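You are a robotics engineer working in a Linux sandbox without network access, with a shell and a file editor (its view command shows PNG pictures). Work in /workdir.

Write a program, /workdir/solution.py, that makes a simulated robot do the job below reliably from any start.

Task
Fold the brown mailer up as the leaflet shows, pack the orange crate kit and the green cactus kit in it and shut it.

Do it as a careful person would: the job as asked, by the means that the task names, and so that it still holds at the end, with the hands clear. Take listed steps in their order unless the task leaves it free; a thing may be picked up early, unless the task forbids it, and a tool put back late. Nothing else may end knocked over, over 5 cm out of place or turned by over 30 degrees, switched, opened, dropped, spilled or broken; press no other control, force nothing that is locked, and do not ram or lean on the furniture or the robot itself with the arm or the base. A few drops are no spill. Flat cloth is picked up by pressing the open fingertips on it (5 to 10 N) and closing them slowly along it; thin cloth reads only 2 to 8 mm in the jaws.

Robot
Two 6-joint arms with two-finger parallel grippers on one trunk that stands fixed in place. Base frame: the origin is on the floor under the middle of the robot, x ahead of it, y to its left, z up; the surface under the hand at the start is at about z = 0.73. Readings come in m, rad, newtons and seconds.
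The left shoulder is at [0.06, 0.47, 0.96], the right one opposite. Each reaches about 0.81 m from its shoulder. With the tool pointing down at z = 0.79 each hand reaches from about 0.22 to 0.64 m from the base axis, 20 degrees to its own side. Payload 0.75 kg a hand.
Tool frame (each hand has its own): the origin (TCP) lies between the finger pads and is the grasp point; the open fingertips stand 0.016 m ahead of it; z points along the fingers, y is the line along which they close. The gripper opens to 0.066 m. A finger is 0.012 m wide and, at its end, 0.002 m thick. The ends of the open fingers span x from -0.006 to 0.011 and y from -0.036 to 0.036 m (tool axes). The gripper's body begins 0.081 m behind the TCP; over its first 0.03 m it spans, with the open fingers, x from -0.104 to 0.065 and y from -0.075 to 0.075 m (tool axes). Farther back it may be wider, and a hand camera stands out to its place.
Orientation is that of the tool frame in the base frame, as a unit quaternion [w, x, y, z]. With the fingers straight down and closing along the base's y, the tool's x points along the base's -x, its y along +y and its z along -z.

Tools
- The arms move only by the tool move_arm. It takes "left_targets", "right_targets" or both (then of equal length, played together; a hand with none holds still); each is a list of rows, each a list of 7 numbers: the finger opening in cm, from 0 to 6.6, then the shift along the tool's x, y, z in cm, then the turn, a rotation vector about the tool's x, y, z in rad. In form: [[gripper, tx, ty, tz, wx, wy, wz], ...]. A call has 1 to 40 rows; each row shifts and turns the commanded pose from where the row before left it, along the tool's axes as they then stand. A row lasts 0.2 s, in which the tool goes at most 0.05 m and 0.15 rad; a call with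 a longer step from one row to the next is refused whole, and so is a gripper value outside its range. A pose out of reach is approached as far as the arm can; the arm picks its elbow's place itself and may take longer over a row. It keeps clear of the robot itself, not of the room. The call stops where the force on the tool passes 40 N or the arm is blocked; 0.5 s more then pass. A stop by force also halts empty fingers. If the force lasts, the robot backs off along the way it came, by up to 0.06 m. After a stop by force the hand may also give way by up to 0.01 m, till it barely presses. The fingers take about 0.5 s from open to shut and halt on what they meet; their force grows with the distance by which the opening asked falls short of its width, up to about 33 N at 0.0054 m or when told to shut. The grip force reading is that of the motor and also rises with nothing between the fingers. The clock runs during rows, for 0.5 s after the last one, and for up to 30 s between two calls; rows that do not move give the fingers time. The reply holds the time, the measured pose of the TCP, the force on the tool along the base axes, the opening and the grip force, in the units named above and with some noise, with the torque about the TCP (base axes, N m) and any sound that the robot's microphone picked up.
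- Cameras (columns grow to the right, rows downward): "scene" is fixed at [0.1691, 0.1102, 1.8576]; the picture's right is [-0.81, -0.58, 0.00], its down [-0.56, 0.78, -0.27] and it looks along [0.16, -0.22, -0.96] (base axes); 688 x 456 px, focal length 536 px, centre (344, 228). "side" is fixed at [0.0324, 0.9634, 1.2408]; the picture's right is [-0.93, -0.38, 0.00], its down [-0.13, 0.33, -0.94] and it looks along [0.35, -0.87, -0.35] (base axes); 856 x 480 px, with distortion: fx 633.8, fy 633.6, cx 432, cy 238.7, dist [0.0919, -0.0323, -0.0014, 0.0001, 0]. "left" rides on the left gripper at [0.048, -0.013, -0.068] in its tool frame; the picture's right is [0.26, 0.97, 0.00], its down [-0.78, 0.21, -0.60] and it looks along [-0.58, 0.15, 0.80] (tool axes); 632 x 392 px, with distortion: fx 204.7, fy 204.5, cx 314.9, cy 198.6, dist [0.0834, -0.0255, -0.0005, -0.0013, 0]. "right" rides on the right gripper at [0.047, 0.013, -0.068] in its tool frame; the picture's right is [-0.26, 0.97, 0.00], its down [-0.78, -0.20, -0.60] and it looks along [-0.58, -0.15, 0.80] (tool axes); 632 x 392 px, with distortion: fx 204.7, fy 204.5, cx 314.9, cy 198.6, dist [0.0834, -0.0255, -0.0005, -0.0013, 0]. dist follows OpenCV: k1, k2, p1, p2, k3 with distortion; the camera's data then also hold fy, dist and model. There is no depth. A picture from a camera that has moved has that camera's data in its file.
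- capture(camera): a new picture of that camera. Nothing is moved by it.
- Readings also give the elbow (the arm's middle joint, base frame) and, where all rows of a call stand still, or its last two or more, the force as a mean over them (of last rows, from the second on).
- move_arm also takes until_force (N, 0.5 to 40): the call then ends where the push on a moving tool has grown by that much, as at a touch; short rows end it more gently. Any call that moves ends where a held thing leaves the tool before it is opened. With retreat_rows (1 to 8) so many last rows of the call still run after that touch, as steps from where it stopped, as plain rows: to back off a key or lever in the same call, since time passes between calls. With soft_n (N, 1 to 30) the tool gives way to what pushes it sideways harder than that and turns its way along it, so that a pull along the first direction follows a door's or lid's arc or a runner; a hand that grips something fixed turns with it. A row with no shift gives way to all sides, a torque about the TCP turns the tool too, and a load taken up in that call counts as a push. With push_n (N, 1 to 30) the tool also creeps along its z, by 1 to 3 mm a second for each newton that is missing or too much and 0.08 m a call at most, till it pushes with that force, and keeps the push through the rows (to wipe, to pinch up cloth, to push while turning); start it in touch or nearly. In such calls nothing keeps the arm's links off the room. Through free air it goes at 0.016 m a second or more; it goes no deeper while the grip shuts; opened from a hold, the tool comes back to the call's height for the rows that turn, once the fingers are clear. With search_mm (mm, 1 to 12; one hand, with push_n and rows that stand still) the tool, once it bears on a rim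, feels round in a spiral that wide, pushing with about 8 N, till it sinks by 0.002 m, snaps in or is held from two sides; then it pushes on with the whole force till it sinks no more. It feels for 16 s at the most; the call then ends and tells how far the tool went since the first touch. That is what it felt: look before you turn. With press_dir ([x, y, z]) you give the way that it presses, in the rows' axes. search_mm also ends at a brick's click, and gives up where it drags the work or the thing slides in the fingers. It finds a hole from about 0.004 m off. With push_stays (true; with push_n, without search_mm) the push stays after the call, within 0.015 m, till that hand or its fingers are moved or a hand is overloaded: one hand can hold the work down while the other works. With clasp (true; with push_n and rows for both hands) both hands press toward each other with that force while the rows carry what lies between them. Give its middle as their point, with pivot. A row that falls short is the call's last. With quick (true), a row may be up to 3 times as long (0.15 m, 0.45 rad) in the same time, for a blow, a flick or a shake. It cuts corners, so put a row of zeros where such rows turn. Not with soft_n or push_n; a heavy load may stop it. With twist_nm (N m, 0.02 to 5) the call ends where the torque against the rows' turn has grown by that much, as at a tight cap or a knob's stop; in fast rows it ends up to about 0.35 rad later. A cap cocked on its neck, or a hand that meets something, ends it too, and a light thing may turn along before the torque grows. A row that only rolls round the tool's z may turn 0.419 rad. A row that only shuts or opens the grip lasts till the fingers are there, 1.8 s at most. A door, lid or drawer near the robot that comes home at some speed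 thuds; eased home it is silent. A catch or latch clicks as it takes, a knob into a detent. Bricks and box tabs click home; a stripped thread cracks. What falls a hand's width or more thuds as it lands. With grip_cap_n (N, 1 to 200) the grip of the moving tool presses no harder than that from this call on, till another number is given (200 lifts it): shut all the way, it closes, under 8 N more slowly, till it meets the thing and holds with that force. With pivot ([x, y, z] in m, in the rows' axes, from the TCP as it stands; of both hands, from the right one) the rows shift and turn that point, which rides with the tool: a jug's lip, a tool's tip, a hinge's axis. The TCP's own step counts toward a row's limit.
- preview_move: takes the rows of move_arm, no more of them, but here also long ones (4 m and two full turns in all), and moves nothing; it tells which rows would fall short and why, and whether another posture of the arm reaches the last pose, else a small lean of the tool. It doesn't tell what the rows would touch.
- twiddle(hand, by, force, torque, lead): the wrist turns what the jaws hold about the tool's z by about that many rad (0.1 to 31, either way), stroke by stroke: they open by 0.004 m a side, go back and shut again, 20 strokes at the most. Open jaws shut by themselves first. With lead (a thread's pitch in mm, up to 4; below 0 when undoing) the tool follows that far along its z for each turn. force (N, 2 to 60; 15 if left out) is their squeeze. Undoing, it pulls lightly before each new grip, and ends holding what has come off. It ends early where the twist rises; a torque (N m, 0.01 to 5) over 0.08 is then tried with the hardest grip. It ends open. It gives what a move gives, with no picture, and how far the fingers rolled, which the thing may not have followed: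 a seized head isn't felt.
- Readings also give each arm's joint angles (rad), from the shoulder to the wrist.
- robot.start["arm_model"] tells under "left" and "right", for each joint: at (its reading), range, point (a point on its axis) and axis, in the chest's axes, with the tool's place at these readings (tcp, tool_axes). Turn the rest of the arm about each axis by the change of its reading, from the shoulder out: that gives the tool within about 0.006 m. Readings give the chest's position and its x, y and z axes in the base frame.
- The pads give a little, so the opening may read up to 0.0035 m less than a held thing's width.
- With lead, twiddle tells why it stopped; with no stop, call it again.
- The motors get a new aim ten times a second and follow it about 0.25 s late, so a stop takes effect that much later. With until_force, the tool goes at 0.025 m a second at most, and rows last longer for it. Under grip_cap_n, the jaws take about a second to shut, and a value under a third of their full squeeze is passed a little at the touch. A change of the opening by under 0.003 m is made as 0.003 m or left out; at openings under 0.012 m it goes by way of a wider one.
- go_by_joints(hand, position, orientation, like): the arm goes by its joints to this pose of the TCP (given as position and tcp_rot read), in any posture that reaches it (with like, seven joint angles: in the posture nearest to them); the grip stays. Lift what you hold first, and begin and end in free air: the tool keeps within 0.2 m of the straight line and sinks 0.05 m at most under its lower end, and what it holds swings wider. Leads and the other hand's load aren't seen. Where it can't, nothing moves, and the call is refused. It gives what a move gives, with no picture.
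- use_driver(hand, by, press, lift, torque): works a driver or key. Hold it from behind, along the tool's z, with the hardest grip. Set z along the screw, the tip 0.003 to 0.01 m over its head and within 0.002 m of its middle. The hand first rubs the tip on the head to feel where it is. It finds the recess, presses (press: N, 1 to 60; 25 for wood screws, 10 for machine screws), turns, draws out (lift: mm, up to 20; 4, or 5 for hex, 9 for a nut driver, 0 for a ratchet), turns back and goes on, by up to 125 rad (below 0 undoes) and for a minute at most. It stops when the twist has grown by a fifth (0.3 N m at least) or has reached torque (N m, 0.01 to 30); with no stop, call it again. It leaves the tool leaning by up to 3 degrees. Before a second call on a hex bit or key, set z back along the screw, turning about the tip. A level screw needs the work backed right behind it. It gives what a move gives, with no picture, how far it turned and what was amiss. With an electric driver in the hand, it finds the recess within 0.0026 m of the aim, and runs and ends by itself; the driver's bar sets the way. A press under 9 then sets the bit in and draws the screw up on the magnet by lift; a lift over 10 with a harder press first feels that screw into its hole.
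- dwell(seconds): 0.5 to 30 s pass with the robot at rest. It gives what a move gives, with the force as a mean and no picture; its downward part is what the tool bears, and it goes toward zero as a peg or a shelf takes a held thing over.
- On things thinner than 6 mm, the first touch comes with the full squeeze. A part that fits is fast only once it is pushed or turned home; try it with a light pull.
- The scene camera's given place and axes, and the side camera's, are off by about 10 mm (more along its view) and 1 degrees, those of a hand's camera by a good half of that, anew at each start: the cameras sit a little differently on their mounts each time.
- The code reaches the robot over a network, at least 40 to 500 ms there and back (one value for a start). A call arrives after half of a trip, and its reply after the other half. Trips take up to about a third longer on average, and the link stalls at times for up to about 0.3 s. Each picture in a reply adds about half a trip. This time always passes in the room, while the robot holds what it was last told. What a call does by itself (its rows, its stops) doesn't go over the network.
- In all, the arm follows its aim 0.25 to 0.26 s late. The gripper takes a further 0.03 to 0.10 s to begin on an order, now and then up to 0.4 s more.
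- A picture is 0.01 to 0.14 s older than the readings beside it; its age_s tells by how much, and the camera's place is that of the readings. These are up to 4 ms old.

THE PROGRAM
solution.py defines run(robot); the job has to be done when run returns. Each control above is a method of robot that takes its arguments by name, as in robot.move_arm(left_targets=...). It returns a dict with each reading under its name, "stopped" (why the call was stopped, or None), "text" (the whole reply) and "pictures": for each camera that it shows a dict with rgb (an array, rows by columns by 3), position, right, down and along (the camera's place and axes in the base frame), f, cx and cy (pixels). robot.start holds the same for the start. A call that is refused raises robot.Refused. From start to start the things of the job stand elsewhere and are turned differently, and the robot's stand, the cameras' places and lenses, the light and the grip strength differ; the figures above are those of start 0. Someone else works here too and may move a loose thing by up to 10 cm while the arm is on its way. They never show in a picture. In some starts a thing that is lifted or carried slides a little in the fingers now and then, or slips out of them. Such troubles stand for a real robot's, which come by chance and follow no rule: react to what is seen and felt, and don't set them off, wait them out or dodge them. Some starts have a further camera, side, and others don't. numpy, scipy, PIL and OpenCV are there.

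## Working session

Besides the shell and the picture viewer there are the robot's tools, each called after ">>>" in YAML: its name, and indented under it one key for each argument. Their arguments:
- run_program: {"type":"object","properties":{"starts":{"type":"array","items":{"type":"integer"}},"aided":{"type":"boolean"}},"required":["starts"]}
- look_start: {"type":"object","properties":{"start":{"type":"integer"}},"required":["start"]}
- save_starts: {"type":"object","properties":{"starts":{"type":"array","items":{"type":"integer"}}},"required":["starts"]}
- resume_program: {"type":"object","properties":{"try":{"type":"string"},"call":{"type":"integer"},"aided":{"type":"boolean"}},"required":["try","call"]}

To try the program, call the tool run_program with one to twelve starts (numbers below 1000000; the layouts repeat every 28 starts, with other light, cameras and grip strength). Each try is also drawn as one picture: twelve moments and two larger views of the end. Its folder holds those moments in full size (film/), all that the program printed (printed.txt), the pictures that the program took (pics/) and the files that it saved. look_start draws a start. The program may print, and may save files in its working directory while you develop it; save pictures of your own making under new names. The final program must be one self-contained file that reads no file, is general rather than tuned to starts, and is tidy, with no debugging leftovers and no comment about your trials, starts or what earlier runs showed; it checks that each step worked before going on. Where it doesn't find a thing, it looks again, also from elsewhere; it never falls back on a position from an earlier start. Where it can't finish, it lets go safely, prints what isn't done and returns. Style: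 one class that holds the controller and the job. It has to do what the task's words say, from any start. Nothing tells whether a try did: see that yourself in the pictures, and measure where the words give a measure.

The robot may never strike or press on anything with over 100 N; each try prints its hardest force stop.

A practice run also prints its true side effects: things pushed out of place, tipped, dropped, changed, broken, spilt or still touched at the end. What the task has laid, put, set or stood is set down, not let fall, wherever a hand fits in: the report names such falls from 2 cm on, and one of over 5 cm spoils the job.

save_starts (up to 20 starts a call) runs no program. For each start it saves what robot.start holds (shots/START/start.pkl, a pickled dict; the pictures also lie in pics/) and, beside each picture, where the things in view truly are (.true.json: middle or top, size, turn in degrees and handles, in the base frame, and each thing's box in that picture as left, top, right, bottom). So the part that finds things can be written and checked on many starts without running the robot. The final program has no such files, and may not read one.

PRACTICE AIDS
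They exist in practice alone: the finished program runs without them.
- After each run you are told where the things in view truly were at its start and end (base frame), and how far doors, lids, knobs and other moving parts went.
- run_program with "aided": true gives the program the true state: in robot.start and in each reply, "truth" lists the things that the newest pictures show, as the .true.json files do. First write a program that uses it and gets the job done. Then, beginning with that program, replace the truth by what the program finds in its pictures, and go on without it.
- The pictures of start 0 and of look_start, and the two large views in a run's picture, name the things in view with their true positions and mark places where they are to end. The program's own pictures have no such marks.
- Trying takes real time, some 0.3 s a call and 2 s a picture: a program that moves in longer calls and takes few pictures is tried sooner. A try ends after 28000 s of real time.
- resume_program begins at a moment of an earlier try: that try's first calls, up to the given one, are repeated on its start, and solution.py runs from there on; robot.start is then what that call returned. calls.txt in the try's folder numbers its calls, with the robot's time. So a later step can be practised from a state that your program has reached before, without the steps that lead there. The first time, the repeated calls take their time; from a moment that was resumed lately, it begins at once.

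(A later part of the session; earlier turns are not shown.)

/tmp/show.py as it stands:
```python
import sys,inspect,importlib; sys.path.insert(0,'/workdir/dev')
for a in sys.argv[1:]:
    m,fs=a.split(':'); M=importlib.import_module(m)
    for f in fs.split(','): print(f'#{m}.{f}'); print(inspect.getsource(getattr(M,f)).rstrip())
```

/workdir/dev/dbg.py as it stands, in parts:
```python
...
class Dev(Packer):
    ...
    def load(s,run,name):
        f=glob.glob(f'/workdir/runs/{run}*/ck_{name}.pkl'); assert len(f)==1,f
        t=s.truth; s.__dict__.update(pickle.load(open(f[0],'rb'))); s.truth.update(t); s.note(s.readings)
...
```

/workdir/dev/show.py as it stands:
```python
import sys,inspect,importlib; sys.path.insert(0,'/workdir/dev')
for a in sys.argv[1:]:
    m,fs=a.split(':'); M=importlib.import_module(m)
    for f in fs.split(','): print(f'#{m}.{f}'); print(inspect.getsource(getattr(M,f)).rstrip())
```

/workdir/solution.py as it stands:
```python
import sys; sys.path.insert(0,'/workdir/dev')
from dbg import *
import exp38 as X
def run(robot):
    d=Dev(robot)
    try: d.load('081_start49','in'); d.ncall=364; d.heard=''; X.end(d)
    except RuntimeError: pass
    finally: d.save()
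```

```bash
cd /workdir && python3 dev/show.py exp3:steps exp1:relook exp18:roll,main exp20:crease,curl 2>&1 | cut -c1-330; ls runs/056_start49 | head -20; for r in 053 056 058 059; do echo == $r; grep -v "^   " runs/${r}_start49/log.txt | cut -c1-170 | head -34; done
```

```text
#exp3.steps
def steps(d,keys,n,speed=.07,tag='',hand='right',**k):
    for i in range(0,len(keys),n): d.move(speed=speed,**{hand:keys[i:i+n]},**k); d.q(tag+' '+d.err(hand)+f" g{d.readings[hand+'_finger_gap']*1000:.1f}")
#exp1.relook
def relook(d,h):
    d.doubt(.003,1.5); l=d.measure_flat(d.capture(h)); d.p('relook',f'{l:.2f}',d.state[-3:]*[1000,1000,57.3]); d.q()
#exp18.roll
def roll(d,h):
    d.sync(); k=lambda *a:okey(d,h,*a)
    steps(d,[k(30,44,10),k(40,44,10,1.5),k(55,46,12,1.5),k(70,50,13,1.5),k(82,54,14,2),k(91,57,16,2.5)],3,hand=h,tag='up'); d.mark(h+'up')
    J=lambda z,sl,g,Fz=0,Fx=-1:jaw(d,h,(89.5,z),sl,g,(Fx,Fz))
    steps(d,[J(43,64,50,-1.5),J(38,70,44,-2),J(33,76,36,-2),J(30,82,27,-2),J(28,87,20,-2,0),J(28,90,15,-2,0)],1,hand=h,tag='in',rest=1,speed=.04); d.mark(h+'in')
    T=J(28,90,10)[0]; d.move(rest=8,grip=6,**{h:(T,0,[0,0,-3])}); d.q('shut '+G(d,h))
    d.move(rest=2,**{h:(T,0,[0,0,-12])}); d.q('down '+G(d,h)); d.mark(h+'shut'); d.pic(h)
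    if 'click' in d.heard: d.move(**{h:T}); d.grip(h,.03); d.q('opened '+G(d,h)); d.pic(h); d.mark(h+'opened')
#exp18.main
Traceback (most recent call last):
  File "/workdir/dev/show.py", line 4, in <module>
    for f in fs.split(','): print(f'#{m}.{f}'); print(inspect.getsource(getattr(M,f)).rstrip())
                                                                        ~~~~~~~^^^^^
AttributeError: module 'exp18' has no attribute 'main'. Did you mean: 'chain'?
calls.txt
ck_rightopened.pkl
ck_tight.pkl
film
film.png
log.pkl
log.txt
p_00_right.png
p_01_left.png
pics
printed.txt
solution.py
== 053
186 355s pinched g2.0 f33.0 r e[0.7 0.3 3.2] r[ 0.6 -0.3  0.1] F[-6.4 -3.3  0.6] | 0.404 -0.043 0.731 -99.0 0 bw=92 fw=82 lbe=89 lfe=71 lid=-9 riw=5 rlw=50 tf=-1
187 357s  r e[0.8 2.2 2.9] r[ 0.6 -0.3 -0.4] F[-7.1 -2.9  1.3] g1.8 | 0.405 -0.043 0.731 -98.0 0 bw=92 fw=82 lbe=88 lfe=71 lid=-8 rbe=88 riw=5 rlw=14
188 360s  r e[0.2 2.6 3.2] r[ 0.8  0.1 -0.5] F[-12.   -4.3   3.4] g1.8 | 0.405 -0.043 0.731 -98.0 0 bw=92 fw=82 lbe=88 lfe=71 lid=-8 riw=5 rlw=-37 tf=-1
189 362s  r e[0.8 2.2 3. ] r[ 0.7 -0.5  0.4] F[ 9.   4.3 -0.1] g1.8 | 0.405 -0.043 0.731 -98.0 0 bw=92 fw=82 lbe=88 lfe=71 lid=-8 rbe=88 riw=5 rlw=-5
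190 363s let go | 0.405 -0.043 0.731 -98.0 0 bw=92 fw=82 lbe=88 lfe=71 lid=-8 rbe=88 riw=5 rlw=-5
CHECKPOINT unwinged call 192 clock 368.5
193 370s up r e[-0.   3.5  0.6] r[ 0.5 -0.4  0.2] F[-0.7 -2.  -7.1] g56.7 | 0.405 -0.043 0.732 -98.0 0 bw=92 lbe=88 lfe=71 rbe=88 rfe=82 riw=6 rlw=-5 row=59 rwt=86
194 372s up r e[-1.   1.5  0.8] r[ 0.1 -0.   0.4] F[ -6.9 -10.9   5.2] g57.1 | 0.406 -0.037 0.731 -100.0 0 bw=92 lbe=90 lfe=70 rbe=89 rfe=88 riw=9 rlw=-5 row=84 rwt=72
CHECKPOINT rightup call 194 clock 371.9
195 373s in r e[0.4 3.8 2.3] r[ 0.5 -0.4  0.3] F[-5.1 -7.6  5.7] g49.8 | 0.406 -0.037 0.731 -100.0 0 bw=92 lbe=90 lfe=70 rbe=89 rfe=89 riw=15 rlw=-5 row=86 rwt=80
196 374s in r e[0.5 5.  3.2] r[ 0.5 -0.5  0.6] F[-3.8 -6.2  6.1] g44.2 | 0.406 -0.037 0.731 -100.0 0 bw=91 lbe=90 lfe=70 rbe=89 rfe=90 riw=34 rlw=-5 row=87 rwt=79
197 376s in r e[0.2 6.  3.1] r[ 0.7 -0.6  0.6] F[-3.  -5.2  5.3] g36.1 | 0.406 -0.037 0.731 -100.0 0 bw=91 fw=81 lbe=90 lfe=70 rbe=89 rfe=89 riw=56 row=88 rwt=78
198 377s ABORT | 0.406 -0.036 0.731 -100.0 0 bw=91 fw=81 lbe=90 lfe=70 rbe=90 rfe=89 riw=77 row=88 rwt=77
== 056
202 384s gap0.016 g15.3 f5.3 [89.2, 76.7, 93.7] | 0.406 -0.034 0.731 -100.0 0 bw=91 fw=82 lbe=91 lfe=70 rbe=90 rfe=89 riw=94 row=89 rwt=77
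203 385s gap0.0125 g14.7 f11.3 [89.2, 76.2, 94.4] | 0.405 -0.035 0.731 -100.0 0 bw=91 fw=82 lbe=91 lfe=70 rbe=90 rfe=89 riw=94 row=89 rwt=76
204 386s gap0.009 g13.3 f18.5 [89.4, 73.5, 98.9] | 0.405 -0.035 0.731 -100.0 0 bw=91 fw=82 lbe=91 lfe=70 rbe=90 rfe=89 riw=99 row=89 rwt=74
205 388s gap0 g8.1 f32.5 [90.1, 67.1, 112.9] | 0.406 -0.034 0.731 -100.0 0 bw=91 fw=82 lbe=91 lfe=70 rbe=90 rfe=90 riw=113 row=90 rwt=67
CHECKPOINT tight call 205 clock 388.1
206 389s rock6 g8.8 f33.0 [90.4, 72.5, 107.6] | 0.405 -0.035 0.731 -100.0 0 bw=91 fw=82 lbe=91 lfe=70 rbe=90 rfe=90 riw=108 row=90 rwt=72
207 391s rock12 g10.6 f32.9 [90.4, 77.9, 102.4] | 0.407 -0.032 0.732 -101.0 0 bw=91 fw=83 lbe=89 lfe=70 rbe=90 rfe=90 riw=102 row=90 rwt=78
208 392s rock-6 g9.1 f32.3 [89.8, 75.4, 104.8] | 0.406 -0.035 0.731 -100.0 0 bw=91 fw=83 lbe=91 lfe=70 rbe=90 rfe=90 riw=105 row=90 rwt=75
209 394s rock-12 g11.9 f32.5 [89.7, 73.7, 105.4] | 0.404 -0.039 0.732 -98.0 0 bw=91 fw=83 lbe=89 lfe=70 rbe=90 rfe=90 riw=105 row=90 rwt=74
211 397s opened g30.2 f0.2  | 0.405 -0.037 0.731 -99.0 0 bw=91 fw=88 lbe=90 lfe=70 rbe=90 rfe=90 riw=98 row=90 rwt=81
CHECKPOINT rightopened call 213 clock 397.1
== 058
215 400s let go | 0.409 -0.046 0.731 -96.0 0 bw=91 fw=88 lbe=73 lfe=70 rbe=90 rfe=90 riw=98 row=90 rwt=81
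217 407s free | 0.408 -0.045 0.731 -97.0 0 lbe=73 lfe=70 rbe=90 rfe=90 riw=98 rlw=-5 row=90 rwt=81
223 419s pressed | 0.41 -0.047 0.731 -95.0 0 bw=90 fw=88 lbe=73 lfe=70 rbe=90 rfe=90 riw=98 row=90 rwt=81
224 421s pried | 0.41 -0.047 0.731 -95.0 0 bw=90 fw=88 lbe=73 lfe=70 liw=29 lwt=14 rbe=90 rfe=90 riw=98 row=90 rwt=81
225 423s released | 0.41 -0.047 0.731 -95.0 0 bw=90 fw=88 lbe=73 liw=9 lwt=-1 rbe=90 rfe=90 riw=98 row=90 rwt=81
227 427s up l e[2.9 1.6 2.9] r[-0.7 -0.4  0. ] F[ 0.6  2.1 -5.7] g0.0 | 0.412 -0.048 0.731 -96.0 0 bw=89 fw=88 lbe=73 lfe=70 liw=40 low=12 lwt=13 rbe=90 rfe=90 riw=98 row
228 430s up l e[ 1.3 -0.5  3.3] r[-0.7 -0.4 -0.3] F[-7.5  7.1  2.4] g0.0 | 0.412 -0.048 0.731 -96.0 0 bw=87 fw=87 lbe=87 liw=33 low=72 lwt=15 rbe=90 rfe=90 riw=97 row=90 
229 432s raised | 0.412 -0.048 0.731 -96.0 0 bw=87 fw=87 lbe=80 lfe=80 liw=19 low=32 lwt=6 rbe=90 rfe=90 riw=97 row=90 rwt=82
CHECKPOINT leftraised call 229 clock 431.5
231 435s in l e[ 0.1 -1.8  2.5] r[-0.4 -0.1 -0.3] F[-5.5  4.3  4.6] | 0.412 -0.048 0.731 -96.0 0 bw=87 fw=88 lbe=80 lfe=80 liw=19 low=31 lwt=6 rbe=90 rfe=90 riw=97 row=90
233 437s pinched g2.1 f33.6 l e[ 5.1  0.9 -4. ] r[ 0.7 -1.   1.4] F[ 1.2 -0.5  3. ] | 0.412 -0.048 0.731 -96.0 0 bw=87 fw=88 lbe=80 lfe=81 liw=8 low=33 lwt=3 rbe=90 rfe=9
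235 439s twist l e[-2.2 -4.   3.4] r[-1.   0.  -0.4] F[-1.   5.7 -1.1] g2.2 | 0.412 -0.048 0.731 -96.0 0 bw=87 fw=87 lbe=81 lfe=81 liw=8 low=37 lwt=10 rbe=90 rfe=90 riw=9
236 440s twist l e[-1.9 -5.6  6.2] r[-1.3 -0.1 -0.3] F[-0.9  7.5  1.5] g2.2 | 0.412 -0.048 0.731 -96.0 0 bw=87 fw=87 lbe=81 lfe=81 liw=10 low=37 lwt=19 rbe=90 rfe=90 riw=
237 442s twist l e[-2.1 -6.4  6.6] r[-1.3 -0.5 -0.2] F[-7.7 12.8  8.9] g2.1 | 0.412 -0.048 0.731 -96.0 0 bw=87 fw=87 lbe=82 lfe=82 liw=10 low=42 lwt=32 rbe=90 rfe=90 riw=
238 443s twist l e[-1.7 -4.7  5.9] r[-0.8 -0.4 -0.2] F[-8.9 12.5  8.1] g2.2 | 0.412 -0.048 0.731 -96.0 0 bw=87 fw=87 lbe=81 lfe=81 liw=11 low=36 lwt=41 rbe=90 rfe=90 riw=
240 445s opened | 0.412 -0.048 0.731 -96.0 0 bw=87 fw=87 lbe=80 lfe=80 liw=14 low=30 lwt=17 rbe=90 rfe=90 riw=97 row=90 rwt=82
241 446s creased | 0.412 -0.048 0.731 -96.0 0 bw=87 fw=87 lbe=80 lfe=80 liw=14 low=30 lwt=17 rbe=90 rfe=90 riw=97 row=90 rwt=82
CHECKPOINT leftcreased call 241 clock 446.3
243 449s curl l e[ 1.7 -1.3  2.5] r[-0.7 -0.4 -0.2] F[ 1.3  0.8 -4.5] g0.0 | 0.412 -0.048 0.731 -96.0 0 bw=87 fw=88 lbe=80 lfe=80 liw=16 low=30 lwt=17 rbe=90 rfe=90 riw=9
244 450s curl l e[-3.3 -5.7  3.1] r[-0.9 -0.5 -0.6] F[ 0.3  1.8 -5.8] g0.0 | 0.412 -0.048 0.731 -96.0 0 bw=87 fw=87 lbe=84 lfe=84 liw=23 low=48 lwt=24 rbe=90 rfe=90 riw=9
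245 451s curl l e[-3.4 -6.   5.5] r[-0.7 -0.4 -0.9] F[-6.6  6.9  2.8] g0.0 | 0.412 -0.048 0.731 -96.0 0 bw=87 fw=87 lbe=85 lfe=85 liw=23 low=57 lwt=24 rbe=90 rfe=90 riw=9
246 452s curl l e[-2.3 -8.4 15.2] r[-1.7 -0.6 -0.7] F[-13.2  13.6  18.7] g0.0 | 0.412 -0.048 0.731 -96.0 0 bw=87 fw=87 lbe=86 lfe=86 liw=19 low=62 lwt=21 rbe=90 rfe=90 ri
247 454s curl l e[-2.4 -3.4 -0.4] r[-0.1 -0.2 -0.2] F[-5.   6.1  5.5] g0.0 | 0.412 -0.048 0.731 -96.0 0 bw=87 fw=87 lbe=84 lfe=84 liw=18 low=50 lwt=17 rbe=90 rfe=90 riw=9
248 454s curl l e[-2.9 -1.9 -3.9] r[ 0.3 -0.1 -0.3] F[-4.2  4.9  5.4] g0.0 | 0.412 -0.048 0.731 -96.0 0 bw=87 fw=88 lbe=83 lfe=84 liw=18 low=45 lwt=17 rbe=90 rfe=90 riw=9
249 455s curl l e[-0.5  1.6 -6.7] r[ 0.5 -0.5 -0.4] F[-5.3  4.6  7.9] g0.0 | 0.412 -0.048 0.731 -96.0 0 bw=87 fw=88 lbe=82 lfe=82 liw=20 low=38 lwt=23 rbe=90 rfe=90 riw=9
251 459s curled | 0.412 -0.048 0.731 -96.0 0 bw=87 fw=88 lbe=80 lfe=80 liw=18 low=32 lwt=18 lid=-8 rbe=90 rfe=90 riw=97 row=90 rwt=82
CHECKPOINT leftcurled call 251 clock 458.6
253 462s near | 0.412 -0.048 0.731 -96.0 0 bw=87 fw=88 lbe=87 lfe=87 liw=22 low=69 lwt=24 rbe=90 rfe=90 riw=97 row=90 rwt=82
254 463s up l e[-1.3 -4.2  5. ] r[-1.2 -0.4 -0.4] F[-0.3  2.2 -6.5] g57.0 | 0.412 -0.048 0.731 -96.0 0 bw=88 fw=88 lbe=89 lfe=89 liw=21 low=89 lwt=22 rbe=90 rfe=90 riw=97
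255 465s up l e[-1.4  0.5  5.1] r[-0.4  0.1 -0.4] F[-7.  15.4  6.9] g57.5 | 0.412 -0.048 0.731 -96.0 0 bw=88 fw=88 lbe=90 lfe=90 liw=34 low=90 lwt=38 rbe=90 rfe=90 riw=97
CHECKPOINT leftup call 255 clock 464.7
256 466s in l e[ 0.7 -0.4  3.6] r[-0.5 -0.2 -0.1] F[-5.4 10.1  5.4] g44.0 | 0.413 -0.049 0.731 -96.0 0 bw=88 fw=88 lbe=90 lfe=90 liw=42 low=90 lwt=69 rbe=90 rfe=90 riw=97
257 468s in l e[ 0.9 -1.   4.8] r[-0.1 -0.4 -0.2] F[-4.3 10.   7.2] g26.0 | 0.413 -0.049 0.731 -96.0 0 bw=88 fw=88 lbe=90 lfe=90 liw=48 low=90 lwt=99 rbe=90 rfe=90 riw=97
258 470s in l e[ 0.2 -3.8  7.8] r[-0.7 -0.4  0.3] F[-7.5 11.4 10.5] g19.3 | 0.413 -0.049 0.731 -96.0 0 bw=88 fw=88 lbe=90 lfe=90 liw=61 low=90 lwt=99 rbe=90 rfe=90 riw=97
== 059
276 492s above g0.0 f23.5 [89.7, 76.2, 103.0] | 0.413 -0.048 0.731 -96.0 0 bw=88 fw=88 lbe=90 lfe=90 liw=103 low=90 lwt=76 rbe=90 rfe=90 riw=97 row=90 rwt=82
278 495s F0 l e[-0.1  2.1 -0.1] r[0.2 0.1 0.3] F[-6.8  9.   4. ] g0.0 f23.6 [89.7, 76.7, 102.4] | 0.413 -0.048 0.731 -96.0 0 bw=87 fw=88 lbe=90 lfe=90 liw=102 low=90 lwt=
279 496s F4 l e[ 0.   1.9 -0.4] r[0.  0.1 0.3] F[-7.9  9.7  8.6] g0.0 f24.1 [89.9, 80.6, 98.7] | 0.413 -0.048 0.731 -96.0 0 bw=87 fw=89 lbe=90 lfe=90 liw=99 low=90 lwt=81
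280 498s up g0.0 f23.9 [89.6, 80.6, 98.7] | 0.413 -0.048 0.731 -96.0 0 bw=87 fw=89 lbe=90 lfe=90 liw=99 low=90 lwt=81 rfe=90 riw=97 row=90 rwt=82
CHECKPOINT tamped call 280 clock 497.8
```

```bash
cd /workdir && cat dev/geo.py | cut -c1-220; cat dev/D tmp/d2.py dev/K dev/L | cut -c1-250
```

```text
"""dry run: kinematics and clearances of the job's paths, no simulator"""
import pickle,os
from core import *
import core
from scipy.spatial import cKDTree
np.set_printoptions(precision=1,suppress=True,linewidth=190)
def boxpts(x,y,z,step=8):
    g=[np.linspace(a,b,max(2,int((b-a)/step)+1)) for a,b in(x,y,z)]
    P=np.stack(np.meshgrid(*g),-1).reshape(-1,3)
    return P[np.any([np.isin(P[:,i],(g[i][0],g[i][-1])) for i in range(3)],0)]
def parts(hand,gap):
    out={}
    for s,n in((1,'f+'),(-1,'f-')):
        P=[]
        for d in np.r_[0:30:2,30:98:5]:
            w=4.8+min(d,75)*.31; t=2+min(d,75)*.39
            for u in np.linspace(-1,1,5):
                P+= [(u*w,s*gap*500,-d),(u*max(4.8,w*.45),s*(gap*500+t),-d)]
        out[n]=np.array(P)
    out['rail']=boxpts((-23,17),(-75,75),(-131,-97))
    out['d405']=np.vstack([boxpts((-110,-62),(-22,22),(-166,-100)),boxpts((-62,-20),(-15,15),(-150,-125))])
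    out['cam']=boxpts((34,60),np.array((-12,12))+13*SIDE[hand],(-104,-80))
    out['body']=boxpts((-25,25),(-30,30),(-230,-131),12)
    return {k:v/1000 for k,v in out.items()}
def panel_pts(name,step=.003):
    o=np.array(PANELS[name][3],np.float32)/1000; lo,hi=o.min(0),o.max(0)
    G=np.stack(np.meshgrid(*[np.linspace(a,b,int((b-a)/step)+2) for a,b in zip(lo,hi)]),-1).reshape(-1,2)
    G=G[[cv2.pointPolygonTest(o*1000,tuple(map(float,g*1000)),True)>-.1 for g in G]]
    return np.c_[G,np.full(len(G),.0015)]
PP={n:panel_pts(n) for n in PANELS}; TREES={n:cKDTree(p) for n,p in PP.items()}
def clear(hand,T,gap,M,fold,lim=8,skip=()):
    res={}; F=panel_frames(fold)
    for k,P in parts(hand,gap).items():
        W=apply(T,P)
        if k[0]!='f':
            z=(W[:,2].min()-TABLE)*1000
            if z<lim: res[k,'table']=z
        d=np.hypot(np.maximum(W[:,0]-.18,0),np.maximum(W[:,2]-.835,0)).min()*1000
        if d<lim+5: res[k,'plate']=d
        for n in PANELS:
            if n in skip or (k[0]=='f' and np.allclose(F[n],np.eye(4))): continue
            d=TREES[n].query(apply(inv(M@F[n]),W),distance_upper_bound=.03)[0].min()*1000-1.5
            if d<(lim if k[0]!='f' else lim/2): res[k,n]=d
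    return res
def hands_apart(A,B):
    a,b=[np.vstack([apply(T,p) for p in parts(h,g).values()]) for h,(T,g) in zip(HANDS,(A,B))]
    return cKDTree(a).query(b)[0].min()*1000
def draw(items,M,fold,views=((-90,35),(0,10),(-90,90)),size=520,scale=1000,centre=(0,.02,.08)):
    ims=[]; F=panel_frames(fold)
    for az,el in views:
        e=np.array([np.cos(rad(az))*np.cos(rad(el)),np.sin(rad(az))*np.cos(rad(el)),np.sin(rad(el))]); r=np.array([-np.sin(rad(az)),np.cos(rad(az)),0]); u=np.cross(e,r)
        px=lambda P:np.round(np.c_[(P-centre)@r,-(P-centre)@u]*scale+size/2).astype(np.int32)
        im=np.full((size,size,3),255,np.uint8)
        for n in PANELS: cv2.polylines(im,[px(apply(F[n],corners(n,.0015)))],True,(30,90,160),1,cv2.LINE_AA)
        for h,T,g in items:
            for k,P in parts(h,g).items(): cv2.polylines(im,[cv2.convexHull(px(apply(inv(M)@T,P)))],True,(200,0,0) if h=='left' else (0,130,0),1,cv2.LINE_AA)
        ims.append(im)
    return np.hstack(ims)
class R0:
    class Refused(Exception): pass
    def __init__(s,n): s.start=pickle.load(open(f'/workdir/shots/{n%28}/start.pkl','rb'))
class Dry:
    """mixin: replaces motion and sight"""
    verbose=True
    def begin(s,x,y,yaw): s.state[-3:]=x,y,rad(yaw); s.rows=0; s.n=0; s.cmd={}; s.snaps=[]
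    def p(s,*a): print(*a)
    def move(s,speed=.2,spin=.65,rest=0,free=False,**paths):
        import traceback
        extra={k:paths.pop(k) for k in list(paths) if k not in HANDS}
        rows={h:s.sampled(h,p if isinstance(p,list) else [p],speed,spin) for h,p in paths.items()}
        N=max(map(len,rows.values())); s.rows+=N+rest+3; s.n+=1; worst={}; msg=[]; hh=ca=1e3; lo={h:np.full(6,9.) for h in rows}; hi={h:-lo[h] for h in rows}; jump=0
        for i in range(N):
            for h,r in rows.items():
                s.goal[h]=T,g,f=r[min(i,len(r)-1)]; q=inverse(inv(s.shoulder[h])@T,s.joints[h]); jump=max(jump,np.abs(q-s.joints[h]).max()); s.joints[h]=s.planned[h]=q
                lo[h]=np.minimum(lo[h],q); hi[h]=np.maximum(hi[h],q)
                s.cmd[h]=s.shoulder[h]@forward(q+GIVE*(forward(q)[1].T@f))[0],g
                for k,d in clear(h,T,g,s.mailer(),s.fold).items(): worst[(h[0],)+k]=min(d,worst.get((h[0],)+k,99))
            hh=min(hh,hands_apart(*[s.goal[h][:2] for h in HANDS]))
            if hh<70 and len(s.cmd)==2: ca=min(ca,hands_apart(*[s.cmd[h] for h in HANDS]))
        for h in rows:
            if lo[h][2]<.55: msg.append(f'{h} REACH q3={lo[h][2]:.2f}')
            if lo[h][4]<.26 and hi[h][4]>-.26: msg.append(f'{h} SING q5={lo[h][4]:.2f}..{hi[h][4]:.2f}')
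            if hi[h][1]>1.14: msg.append(f'{h} Q2LIM {hi[h][1]:.2f}')
            if hi[h][4]>2.1 or lo[h][4]<-1.75: msg.append(f'{h} Q5LIM')
            for j in(3,5):
                if max(hi[h][j],-lo[h][j])>2.9: msg.append(f'{h} Q{j+1}LIM {lo[h][j]:.2f}..{hi[h][j]:.2f}')
        if jump>.45: msg.append(f'JUMP {jump:.2f}')
        if hh<20 or ca<12: msg.append(f'HANDS {hh:.0f} cmd {ca:.0f}')
        st=[f'{f.name}:{f.lineno}' for f in traceback.extract_stack()[:-1] if f.name not in('<module>','run')][-2:]
        c=' '.join(f"{a}.{b}/{''.join(w[0] for w in n.split()) if ' ' in n else n}={d:.0f}" for (a,b,n),d in worst.items())
        if s.verbose or msg or c: print(s.n,'>'.join(st),''.join(h[0] for h in rows),N,*msg,c)
        s.snaps.append(([(h,*s.goal[h][:2]) for h in HANDS],s.mailer(),dict(s.fold)))
        return True
    def tip(s,hand,joints=None,state=None): return s.shoulder[hand]@forward(s.joints[hand] if joints is None else joints)[0]
    def show(s,*ns,**k): cv2.imwrite('/workdir/tmp/a.png',np.vstack([draw(*s.snaps[n-1],**k) for n in ns]))
def cloud(hand,T,gap,every=3): return np.vstack([apply(T,p[::every]) for p in parts(hand,gap).values()])
def card(M,fold,raised=True):
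    F=panel_frames(fold); P=[apply(M@F[n],PP[n][::2]) for n in PANELS if not np.allclose(F[n],np.eye(4))]
    return np.vstack(P) if P else np.zeros((0,3))
def kin_margin(d,h,T):
    q=inverse(inv(d.shoulder[h])@T,np.array([0,0,1.5,0,1.,0]))
    return min((q[2]-.55)*100,(1.15-q[1])*200,(abs(q[4])-.26)*100,(2.1-q[4])*100,(2.9-abs(q[5]))*100,(2.9-abs(q[3]))*100)
def search_holder(d,h,others,folds,ranges,n=1500,gap=0,top=5,z=3):
    """others: (pose,gap) of the other hand; folds: fold dicts; ranges: x,y,az,slope,roll"""
    o='left' if h=='right' else 'right'; M=d.mailer()
    TH=cKDTree(np.vstack([cloud(o,k[0],k[1]) for k in others])); C=np.vstack([card(M,f) for f in folds]+[np.full((1,3),9.)]); TC=cKDTree(C)
    PS=parts(h,gap); P=np.vstack([p[::3] for p in PS.values()]); B=np.vstack([p[::3] for k,p in PS.items() if k[0]!='f'])
    def score(v):
        T=d.spot(h,(v[0],v[1],z),*v[2:]); k=kin_margin(d,h,T)
        if k<0: return (k,k,0,0,0)
        W=apply(T,P); b=apply(T,B)
        s=(k+15,TH.query(W,distance_upper_bound=.06)[0].min()*1000-8,TC.query(W,distance_upper_bound=.06)[0].min()*1000,min((b[:,2].min()-TABLE)*1000,np.hypot(np.maximum(W[:,0]-.18,0),np.maximum(W[:,2]-.835,0)).min()*100
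        return (min(s),*s)
    R=np.array(ranges,float); rng=np.random.default_rng(0); V=rng.uniform(R[:,0],R[:,1],(n//2,5)); S=[score(v) for v in V]
    for it in range(10):
        best=np.argsort([-s[0] for s in S])[:12]; N=np.clip(V[rng.choice(best,n//20)]+rng.normal(0,1,(n//20,5))*(R[:,1]-R[:,0])*.06,R[:,0],R[:,1])
        V=np.vstack([V,N]); S+=[score(v) for v in N]
    shown=[]
    for i in np.argsort([-s[0] for s in S]):
        if all(np.abs((V[i]-u)/(R[:,1]-R[:,0]+1e-6)).max()>.25 for u in shown):
            shown.append(V[i]); print(np.round(V[i]),'min,kin+15,hand-8,card,table',np.round(S[i]))
            if len(shown)>=top: break
def best_orientation(d,h,point,fold,ranges,other=None,touch=(),n=500,gap=0,near=None):
    """orientation with most clearance; fingers may touch the panels in `touch`"""
    M=d.mailer(); F=panel_frames(fold); PS=parts(h,gap)
    def tree(names): return cKDTree(np.vstack([apply(M@F[k],PP[k]) for k in names if not np.allclose(F[k],np.eye(4))]+[np.full((1,3),9.)]))
    TA=tree(PANELS); TF=tree([k for k in PANELS if k not in touch]); TH=cKDTree(cloud(*other)) if other else None
    B=np.vstack([p[::2] for k,p in PS.items() if k[0]!='f']); Fi=np.vstack([p[::2] for k,p in PS.items() if k[0]=='f'])
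    def score(v):
        T=d.spot(h,point,*v); k=kin_margin(d,h,T); b=apply(T,B); f=apply(T,Fi)
        s=(k+12,TA.query(b,distance_upper_bound=.05)[0].min()*1000,TF.query(f,distance_upper_bound=.05)[0].min()*1000+12,(b[:,2].min()-TABLE)*1000,TH.query(b,distance_upper_bound=.06)[0].min()*1000-8 if TH else 99)
        return (min(min(s),25)-(0 if near is None else .08*norm(v-near)),*s)
    R=np.array(ranges,float); rng=np.random.default_rng(0); V=rng.uniform(R[:,0],R[:,1],(n//2,3)); S=[score(v) for v in V]
    for it in range(8):
        best=np.argsort([-s[0] for s in S])[:6]; N=np.clip(V[rng.choice(best,n//16)]+rng.normal(0,1,(n//16,3))*(R[:,1]-R[:,0])*.04,R[:,0],R[:,1])
        V=np.vstack([V,N]); S+=[score(v) for v in N]
    i=np.argmax([s[0] for s in S]); print(np.round(point),np.round(V[i]),'kin+12,body,finger+12,table,hand-8',np.round(S[i][1:])); return V[i]
#!/bin/bash
# dev/D module 'setup' 'code'...   dry run without finger-contact noise
m=$1; shift
X=$m python3 /workdir/tmp/d2.py "d.readings['right_grasp_force']=0;d.readings['left_grasp_force']=0" "$@" 2>&1 | sed -E 's/ [lr].f[+-]\/[a-z]+=[-0-9]+//g' | awk '(NF>4 && !/^==/) || /Error/' | cut -c1-170
import sys,os; sys.path.insert(0,'/workdir/dev')
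from geo import *
import importlib
X=importlib.import_module(os.environ.get('X','exp4'))
class D(Dry,Packer):
    def q(s,*a): pass
    def pic(s,*a): pass
    def err(s,h): return ''
    def dwell(s,t): pass
    def p(s,*a): pass
    def mark(s,*a): pass
    def sync(s,*a): pass
    def grip(s,h,g,cap=200): s.goal[h]=(s.goal[h][0],g,s.goal[h][2]); return g
    def readfold(s,*a): pass
X.relook=lambda *a:None
d=D(R0(21)); d.verbose=bool(os.environ.get('V')); d.begin(.38,-.045,-90)
UP={'back':75,'lid':-12,'front':75,'right wing':65}|{f'{h} {e} ear':87 for h in HANDS for e in('front','back')}
d.fly(gap=OPEN,**{h:d.spot(h,(150,0,170),180,85,90) for h in HANDS})
for f in sys.argv[1:]:
    print('==',f); exec(f if '(' in f or '=' in f else f'X.{f}(d)'); print(d.rows*.2,'s')
if os.environ.get('SHOW'): d.show(*map(int,os.environ['SHOW'].split(',')))
#!/bin/bash
# compact log without the wall angles
/workdir/dev/L "$@" | sed -E 's/ ([lr](ow|wt|iw|be|fe))=[-0-9]+//g' | cut -c1-170
#!/bin/bash
# L run [from] [to]: compact log
f=$(ls -d /workdir/runs/$(printf %03d ${1%%_*})_*${2:-}* | head -1)/log.txt
sed -E 's/ r\[[^]]*\]//g; s/\[ +/[/g; s/ +/ /g; s/ \]/]/g; s/ 0\.73[12] / /' $f | cut -c1-230 | sed -n "${3:-1},${4:-400}p"
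```

```bash
cd /workdir && for r in 045 048 049 050 051 052 053 056 057 058; do echo "== $r $(ls -d runs/${r}_* | tr '\n' ' ')"; sed -n '5,20p' runs/${r}_start49/solution.py | grep -v "except\|finally\|d=Dev" | cut -c1-260; done; sed -n 1,200p dev/exp17.py | grep -v "^def rise" | tail -n +10 | cut -c1-260; for r in 050 051; do echo == $r; grep -v "^   " runs/${r}_start49/log.txt | cut -c1-150 | head -24; done
```

```text
== 045 runs/045_start49 
    try:
        d.load('027_start49','rightears'); d.ncall=118
        X.ears2(d,'left'); X.crack(d,'right'); X.first(d,'right'); X.hold_walls(d,'left'); X.second(d,'right')
== 048 runs/048_start49 
    try:
        d.load('045_start49','rightcracked'); d.ncall=147
        X.curl(d,'right'); X.walls(d,'left'); X.roll(d,'right')
== 049 runs/049_start49 
    try:
        d.load('048_start49','rightcurled'); d.ncall=154
        X.walls(d,'left'); X.roll(d,'right')
== 050 runs/050_start49 
    try: d.load('049_start49','walls'); d.ncall=173; X.tilt(d,'right'); X.holdback(d,'left'); X.roll(d,'right')
== 051 runs/051_start49 
    try: d.load('050_start49','held'); d.ncall=183; X.roll(d,'right')
== 052 runs/052_start49 
    try: d.load('050_start49','held'); d.ncall=183; X.unwing(d,'right'); X.roll(d,'right')
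== 053 runs/053_start49 
    try: d.load('050_start49','held'); d.ncall=183; X.unwing(d,'right'); X.roll(d,'right')
== 056 runs/056_start49 
    try: d.load('054_start49','rightshut'); d.ncall=200; X.finish(d,'right')
== 057 runs/057_start49 
    try: d.load('056_start49','rightopened'); d.ncall=213; X.side2(d)
== 058 runs/058_start49 
    try: d.load('056_start49','rightopened'); d.ncall=213; X.side2(d)
    return d.spot(h,(m[0],y,m[1]),180,sl,90)@pose(rotation=turn(1,np.interp(sl,[58,80],[0,-20]))),g/1000,d.toward(h,[F[0],0,F[1]])
def roll(d,h):
    d.sync(); d.readfold(own(h,'top'),own(h,'outer')); p0=d.fold[own(h,'outer')]; d.fold[own(h,'top')]=0
    def k(phi,sl,over,push=0):
        R=np.array([88,1.5])+63*e2(phi)+1.5*e2(phi-90); B=R-over*e2(max(sl,phi)); B[1]=max(B[1],1.5)
        return jaw(d,h,B,sl,57,push*e2(phi+90))
    T=k(p0,44,6)[0]
    d.fly(gap=.057,**{h:[shifted(T,d.toward(h,mm(70,0,40))),shifted(T,d.toward(h,mm(45,0,12)))]}); d.move(speed=.06,**{h:shifted(T,d.toward(h,mm(12,0,-3)))})
    steps(d,[k(p0,44,6),k(p0+10,44,8,1),k(40,44,10,1.5),k(55,46,12,1.5),k(70,50,13,1.5),k(82,54,14,2),k(91,57,16,2.5)],2,hand=h,tag='up'); d.mark(h+'up')
    J=lambda z,sl,g,Fz=0,Fx=-1:jaw(d,h,(89.5,z),sl,g,(Fx,Fz))
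    steps(d,[J(42,64,55,-1.5),J(36,70,52,-2),J(28,76,44,-2),J(22,82,33,-2),J(18,87,23,-2,0),J(16,90,16,-2,0)],1,hand=h,tag='in',rest=1,speed=.04); d.mark(h+'in')
    T=J(16,90,10)[0]; d.move(rest=8,grip=6,**{h:(T,0,[0,0,-3])}); d.q('shut '+G(d,h))
    d.move(rest=2,**{h:(T,0,[0,0,-12])}); d.q('down '+G(d,h)); d.mark(h+'shut'); d.pic(h)
    if 'click' in d.heard: d.move(**{h:T}); d.grip(h,.03); d.q('opened '+G(d,h)); d.pic(h); d.mark(h+'opened')
def walls(d,o,holder=(-5,-8,180,68,180)):
    d.lift(o,by=100)
    d.fly(gap=.04,**{o:[d.spot(o,(70,-40,140),180,85,150),d.spot(o,(90,-40,140),180,90,0),pinchpose(d,o,(85,-20,115))]})
    rise(d,o,'back',82,F=4); rise(d,o,'front',87,F=3)
    d.fly(gap=.04,**{o:[d.spot(o,(90,-40,140),180,90,0),d.spot(o,(70,-40,140),180,85,150),d.spot(o,(holder[0]+5,holder[1],110),*holder[2:])]}); d.sync()
    hold2(d,o,d.spot(o,(*holder[:2],3),*holder[2:])); d.q('held'); d.mark('walls')
    d.sync(); ear=wall+' ear'; d.readfold(wall,own(h,ear)); b0=d.fold[wall]; S=1 if wall=='back' else -1
    def at(b,z=0,x=0):
        pitch=b-68 if S>0 else 98-b
        return pinchpose(d,h,d.on(h,ear,(85+38,S*(56.5+35),1.5),{wall:b,ear:90})+[x,0,z]+[0,-.18*z,0],pitch)
    d.fly(gap=.056,**{h:[at(b0,40,3),at(b0,0,3)]}); d.move(**{h:(at(b0),.012)}); d.grip(h,0); d.q('pinched '+G(d,h)+d.err(h))
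    d.move(speed=.05,spin=.4,rest=1,**{h:[(at(a),0,[0,0,-F*j/3]) for j,a in enumerate(np.linspace(b0,top,4))]}); d.q('pulled '+d.err(h))
    d.move(speed=.02,spin=.2,**{h:at(leave)}); d.grip(h,.04); d.q('left '+d.err(h))
    d.move(speed=.1,**{h:at(leave,40)})
== 050
176 330s up r e[ 0.1 -1.  -0.5] r[ 0.2 -0.3 -0.1] F[-5.  -6.7  2.2] g57.0 | 0.405 -0.044 0.731 -100.0 0 bw=73 fw=82 lbe=73 lfe=71 lid=-8 rbe=84 rfe=86
177 332s back r e[1.4 4.3 5.8] r[ 0.8 -0.5 -0.1] F[1.1 0.9 8.3] g57.3 | 0.405 -0.044 0.731 -100.0 0 bw=73 fw=82 lbe=73 lfe=71 lid=-8 rbe=83 rfe=81 riw
182 347s pinched g1.8 f32.4 l e[ 0.5 -1.  -0.4] r[-0.1 -0.2 -0.1] F[-9.7 11.5  2.6] | 0.405 -0.044 0.731 -100.0 0 bw=73 lbe=90 lfe=71 rbe=84 rfe=81 ri
183 349s pulled l e[ 1.7 -7.   2.1] r[-1.6 -0.6 -1.1] F[ 7.5 -8.9  5.8] | 0.405 -0.043 0.731 -99.0 0 bw=92 lbe=89 lfe=71 rbe=88 rfe=80 riw=9 rlw=51 ro
CHECKPOINT held call 183 clock 349.0
184 351s up r e[ 5.  -9.5 -3. ] r[-0.2  0.4 -1.5] F[ -2.8 -10.4  -5.4] g57.4 | 0.411 -0.035 0.739 -99.0 5 bw=92 lbe=90 lfe=70 low=5 rbe=88 rfe=85 riw=
185 352s up r e[  8.7 -12.   -2.3] r[ 0.1  0.1 -2. ] F[ -7.2 -15.4   2.2] g58.2 | 0.419 -0.02 0.737 -101.0 3 bw=92 lbe=95 lfe=70 low=4 rbe=88 rfe=97 r
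CHECKPOINT rightup call 185 clock 352.0
186 353s in r e[-1.2  7.4  3.1] r[ 0.9 -0.5  0.3] F[-4.7 -4.3  6.9] g54.9 | 0.411 -0.021 0.731 -103.0 0 bw=92 lbe=96 lfe=70 low=1 rbe=89 rfe=95 riw=14
187 355s in r e[ 0.4 11.6 11.7] r[ 1.8 -1.3  0.2] F[-7.4 -6.2 12.3] g52.4 | 0.411 -0.021 0.731 -103.0 0 bw=92 lbe=96 lfe=70 low=1 rbe=89 rfe=107 riw=2
188 356s in r e[ 2.8 19.8 20.4] r[ 2.9 -2.   0.4] F[-5.4 -2.2 17.3] g47.6 | 0.411 -0.021 0.731 -103.0 0 bw=92 lbe=96 lfe=70 low=1 rbe=89 rfe=122 riw=4
189 358s in r e[ 3.7 25.3 28.9] r[ 4.4 -2.6  0.5] F[-6.7 -5.9 24.2] g39.8 | 0.411 -0.021 0.731 -103.0 0 bw=92 lbe=96 lfe=70 low=1 rbe=90 rfe=123 riw=9
190 359s in r e[ 4.6 30.4 35.2] r[ 5.5 -3.2  0.5] F[-9.2 -4.6 25.5] g37.4 | 0.411 -0.021 0.731 -103.0 0 bw=91 lbe=96 lfe=70 low=1 rbe=98 rfe=121 riw=1
191 360s in r e[ 5.2 33.7 38. ] r[ 6.  -3.3  0.7] F[-9.4 -4.1 28.6] g36.7 | 0.411 -0.022 0.731 -103.0 0 bw=91 lbe=96 lfe=70 low=1 rbe=103 rfe=119 riw=
CHECKPOINT rightin call 191 clock 360.0
192 362s shut g38.5 f7.1  | 0.411 -0.022 0.731 -103.0 0 bw=91 lbe=96 lfe=70 low=1 rbe=90 rfe=115 riw=105 rlw=87 row=89 rwt=15
193 364s down g38.1 f5.9  | 0.41 -0.023 0.731 -103.0 0 bw=92 lbe=95 lfe=70 low=1 rbe=90 rfe=115 riw=105 rlw=87 row=90 rwt=17
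CHECKPOINT rightshut call 193 clock 364.0
== 051
184 351s up r e[ 1.1 -6.6 -3.9] r[-0.3  0.2 -0.7] F[-1.6 -7.6 -7.1] g57.4 | 0.403 -0.04 0.736 -101.0 3 bw=92 lbe=91 lfe=71 low=3 rbe=88 rfe=80 riw=9 r
185 352s up r e[ 5.4 -7.8 -2.4] r[ 0.   0.5 -1.6] F[ -6.2 -12.4   2.5] g57.7 | 0.415 -0.017 0.735 -104.0 3 bw=92 lbe=98 lfe=70 low=3 rbe=88 rfe=90 riw
CHECKPOINT rightup call 185 clock 352.0
186 353s in r e[-1.4  6.5  5.8] r[ 0.8 -0.6  0.8] F[-5.2 -5.3  8.9] g50.0 | 0.408 -0.018 0.731 -106.0 0 bw=92 lbe=98 lfe=70 low=1 rbe=89 rfe=90 riw=10
187 355s in r e[-0.3 15.4 12.8] r[ 2.5 -1.4  0.5] F[-4.  -2.8 12.4] g46.5 | 0.408 -0.018 0.731 -106.0 0 bw=92 lbe=98 lfe=70 low=1 rbe=89 rfe=108 riw=1
188 356s in r e[ 0.2 22.6 20. ] r[ 3.7 -1.6  0.5] F[-5.9 -2.3 17.2] g41.2 | 0.408 -0.018 0.731 -106.0 0 bw=92 lbe=98 lfe=70 low=1 rbe=89 rfe=123 riw=3
189 357s in r e[ 0.3 28.7 25.6] r[ 4.8 -2.2  0.7] F[-5.4 -1.7 19.3] g36.0 | 0.408 -0.019 0.731 -105.0 0 bw=92 lbe=98 lfe=70 low=1 rbe=89 rfe=130 riw=6
190 358s in r e[ 0. 32. 30.] r[ 5.5 -2.8  0.8] F[-5.7 -1.2 21.8] g35.4 | 0.408 -0.019 0.731 -105.0 0 bw=92 lbe=98 lfe=70 low=1 rbe=89 rfe=129 riw=73 r
191 360s in r e[ 0.9 34.7 30.9] r[ 5.2 -2.9  1.5] F[-5.8  0.1 21.4] g32.1 | 0.408 -0.019 0.731 -105.0 0 bw=91 lbe=98 lfe=70 low=1 rbe=91 rfe=126 riw=1
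CHECKPOINT rightin call 191 clock 359.9
192 362s shut g33.7 f7.2  | 0.407 -0.021 0.731 -105.0 0 bw=91 lbe=97 lfe=70 low=1 rbe=89 rfe=122 riw=89 rlw=91 row=88 rwt=28
193 364s down g33.6 f7.0  | 0.407 -0.021 0.731 -105.0 0 bw=91 lbe=97 lfe=70 low=1 rbe=89 rfe=120 riw=89 rlw=91 row=88 rwt=29
CHECKPOINT rightshut call 193 clock 363.9
```

```bash
cd /workdir && cat > tmp/k1.py <<'E'
import json,glob,cv2,numpy as np,collections
names=collections.Counter(); tiles=[]
for n in range(28):
    f=glob.glob(f'shots/{n}/pics/*scene.png')[0]; T=json.load(open(f.replace('.png','.true.json')))
    T=T if isinstance(T,list) else T.get('things',T)
    im=cv2.imread(f)
    for t in T:
        names[t['name']]+=1
    if n<24:
      for k in('orange','green'):
        t=[t for t in T if t['name'].startswith(k)]
        if not t: tiles.append(np.zeros((160,160,3),np.uint8)); continue
        b=t[0]['box']; c=(int((b[0]+b[2])/2),int((b[1]+b[3])/2))
        tiles.append(cv2.resize(cv2.getRectSubPix(im,(80,80),c),(160,160),interpolation=cv2.INTER_CUBIC))
print([k for k in names.items() if 'mailer' not in k[0]]); print(t)
cv2.imwrite('tmp/a.png',np.vstack([np.hstack(tiles[i:i+8]) for i in range(0,48,8)]))
E
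python3 tmp/k1.py
```

```text
Traceback (most recent call last):
  File "/workdir/tmp/k1.py", line 13, in <module>
    b=t[0]['box']; c=(int((b[0]+b[2])/2),int((b[1]+b[3])/2))
      ~~~~^^^^^^^
KeyError: 'box'
```

View /workdir/tmp/a.png

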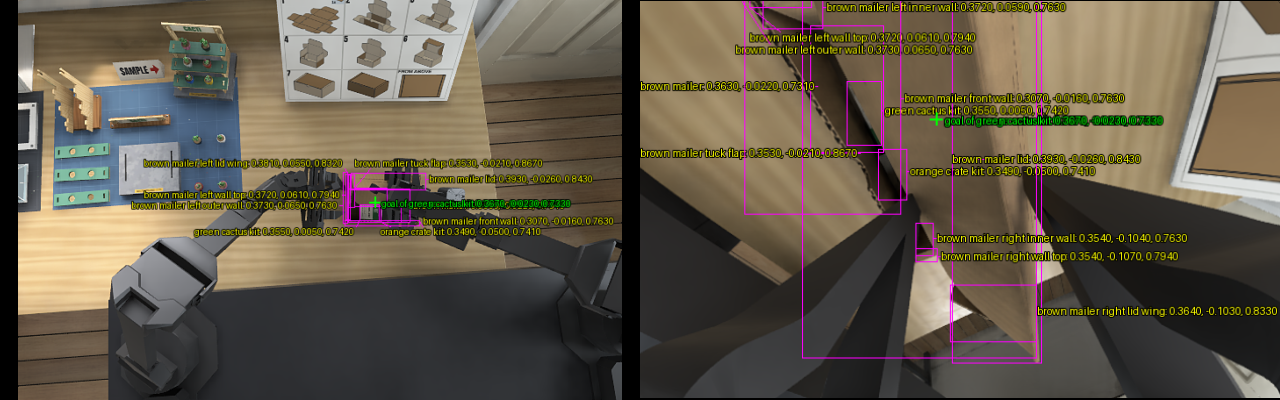

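```bash
cd /workdir && python3 -c "
import json,glob
f=glob.glob('shots/3/pics/*scene.true.json')[0]; T=json.load(open(f)); print(type(T)); print([t for t in (T if isinstance(T,list) else T['things']) if 'kit' in t['name']])" | cut -c1-900
```

```text
<class 'dict'>
[{'name': 'orange crate kit', 'centre': [0.583, 0.101, 0.738], 'size': [0.085, 0.05, 0.017], 'yaw': -137.0, 'tilt': 0, 'foot_top_z': [0.73, 0.747], 'box': [184, 227, 236, 265]}, {'name': 'green cactus kit', 'centre': [0.458, 0.105, 0.739], 'size': [0.075, 0.045, 0.018], 'yaw': 73.0, 'tilt': 0, 'foot_top_z': [0.73, 0.748], 'box': [216, 285, 257, 318]}]
```

```bash
cd /workdir && sed -i "s/if not t: tiles/if not t or 'box' not in t[0]: print(n,k,t); tiles/" tmp/k1.py && python3 tmp/k1.py | cut -c1-700
```

```text
4 orange [{'name': 'orange crate kit', 'centre': [0.47, 0.141, 0.738], 'size': [0.085, 0.05, 0.017], 'yaw': -37.0, 'tilt': 0, 'foot_top_z': [0.73, 0.747]}]
13 green [{'name': 'green cactus kit', 'centre': [0.393, 0.061, 0.739], 'size': [0.075, 0.045, 0.018], 'yaw': 162.0, 'tilt': 0, 'foot_top_z': [0.73, 0.748]}]
[('orange crate kit', 28), ('green cactus kit', 28), ('plant shelf board', 20), ('bare slate base', 2), ('pink-potted cactus', 13), ('blue-potted cactus', 8), ('red-potted cactus', 8), ('yellow-potted cactus', 4), ('white-potted cactus', 2), ('black-potted cactus', 1)]
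{'name': 'brown mailer tuck flap', 'centre': [0.592, -0.361, 0.731], 'handles': [[0.61, -0.37, 0.731]], 'moves': 'turns', 'axis': [-0.45, -0.89, 0.0], 'pivot': [0.567, -0.348, 0.731], 'now': -0.0, 'shut_open': [90.0, 0.0], 'box': [461, 202, 517, 260]}
```

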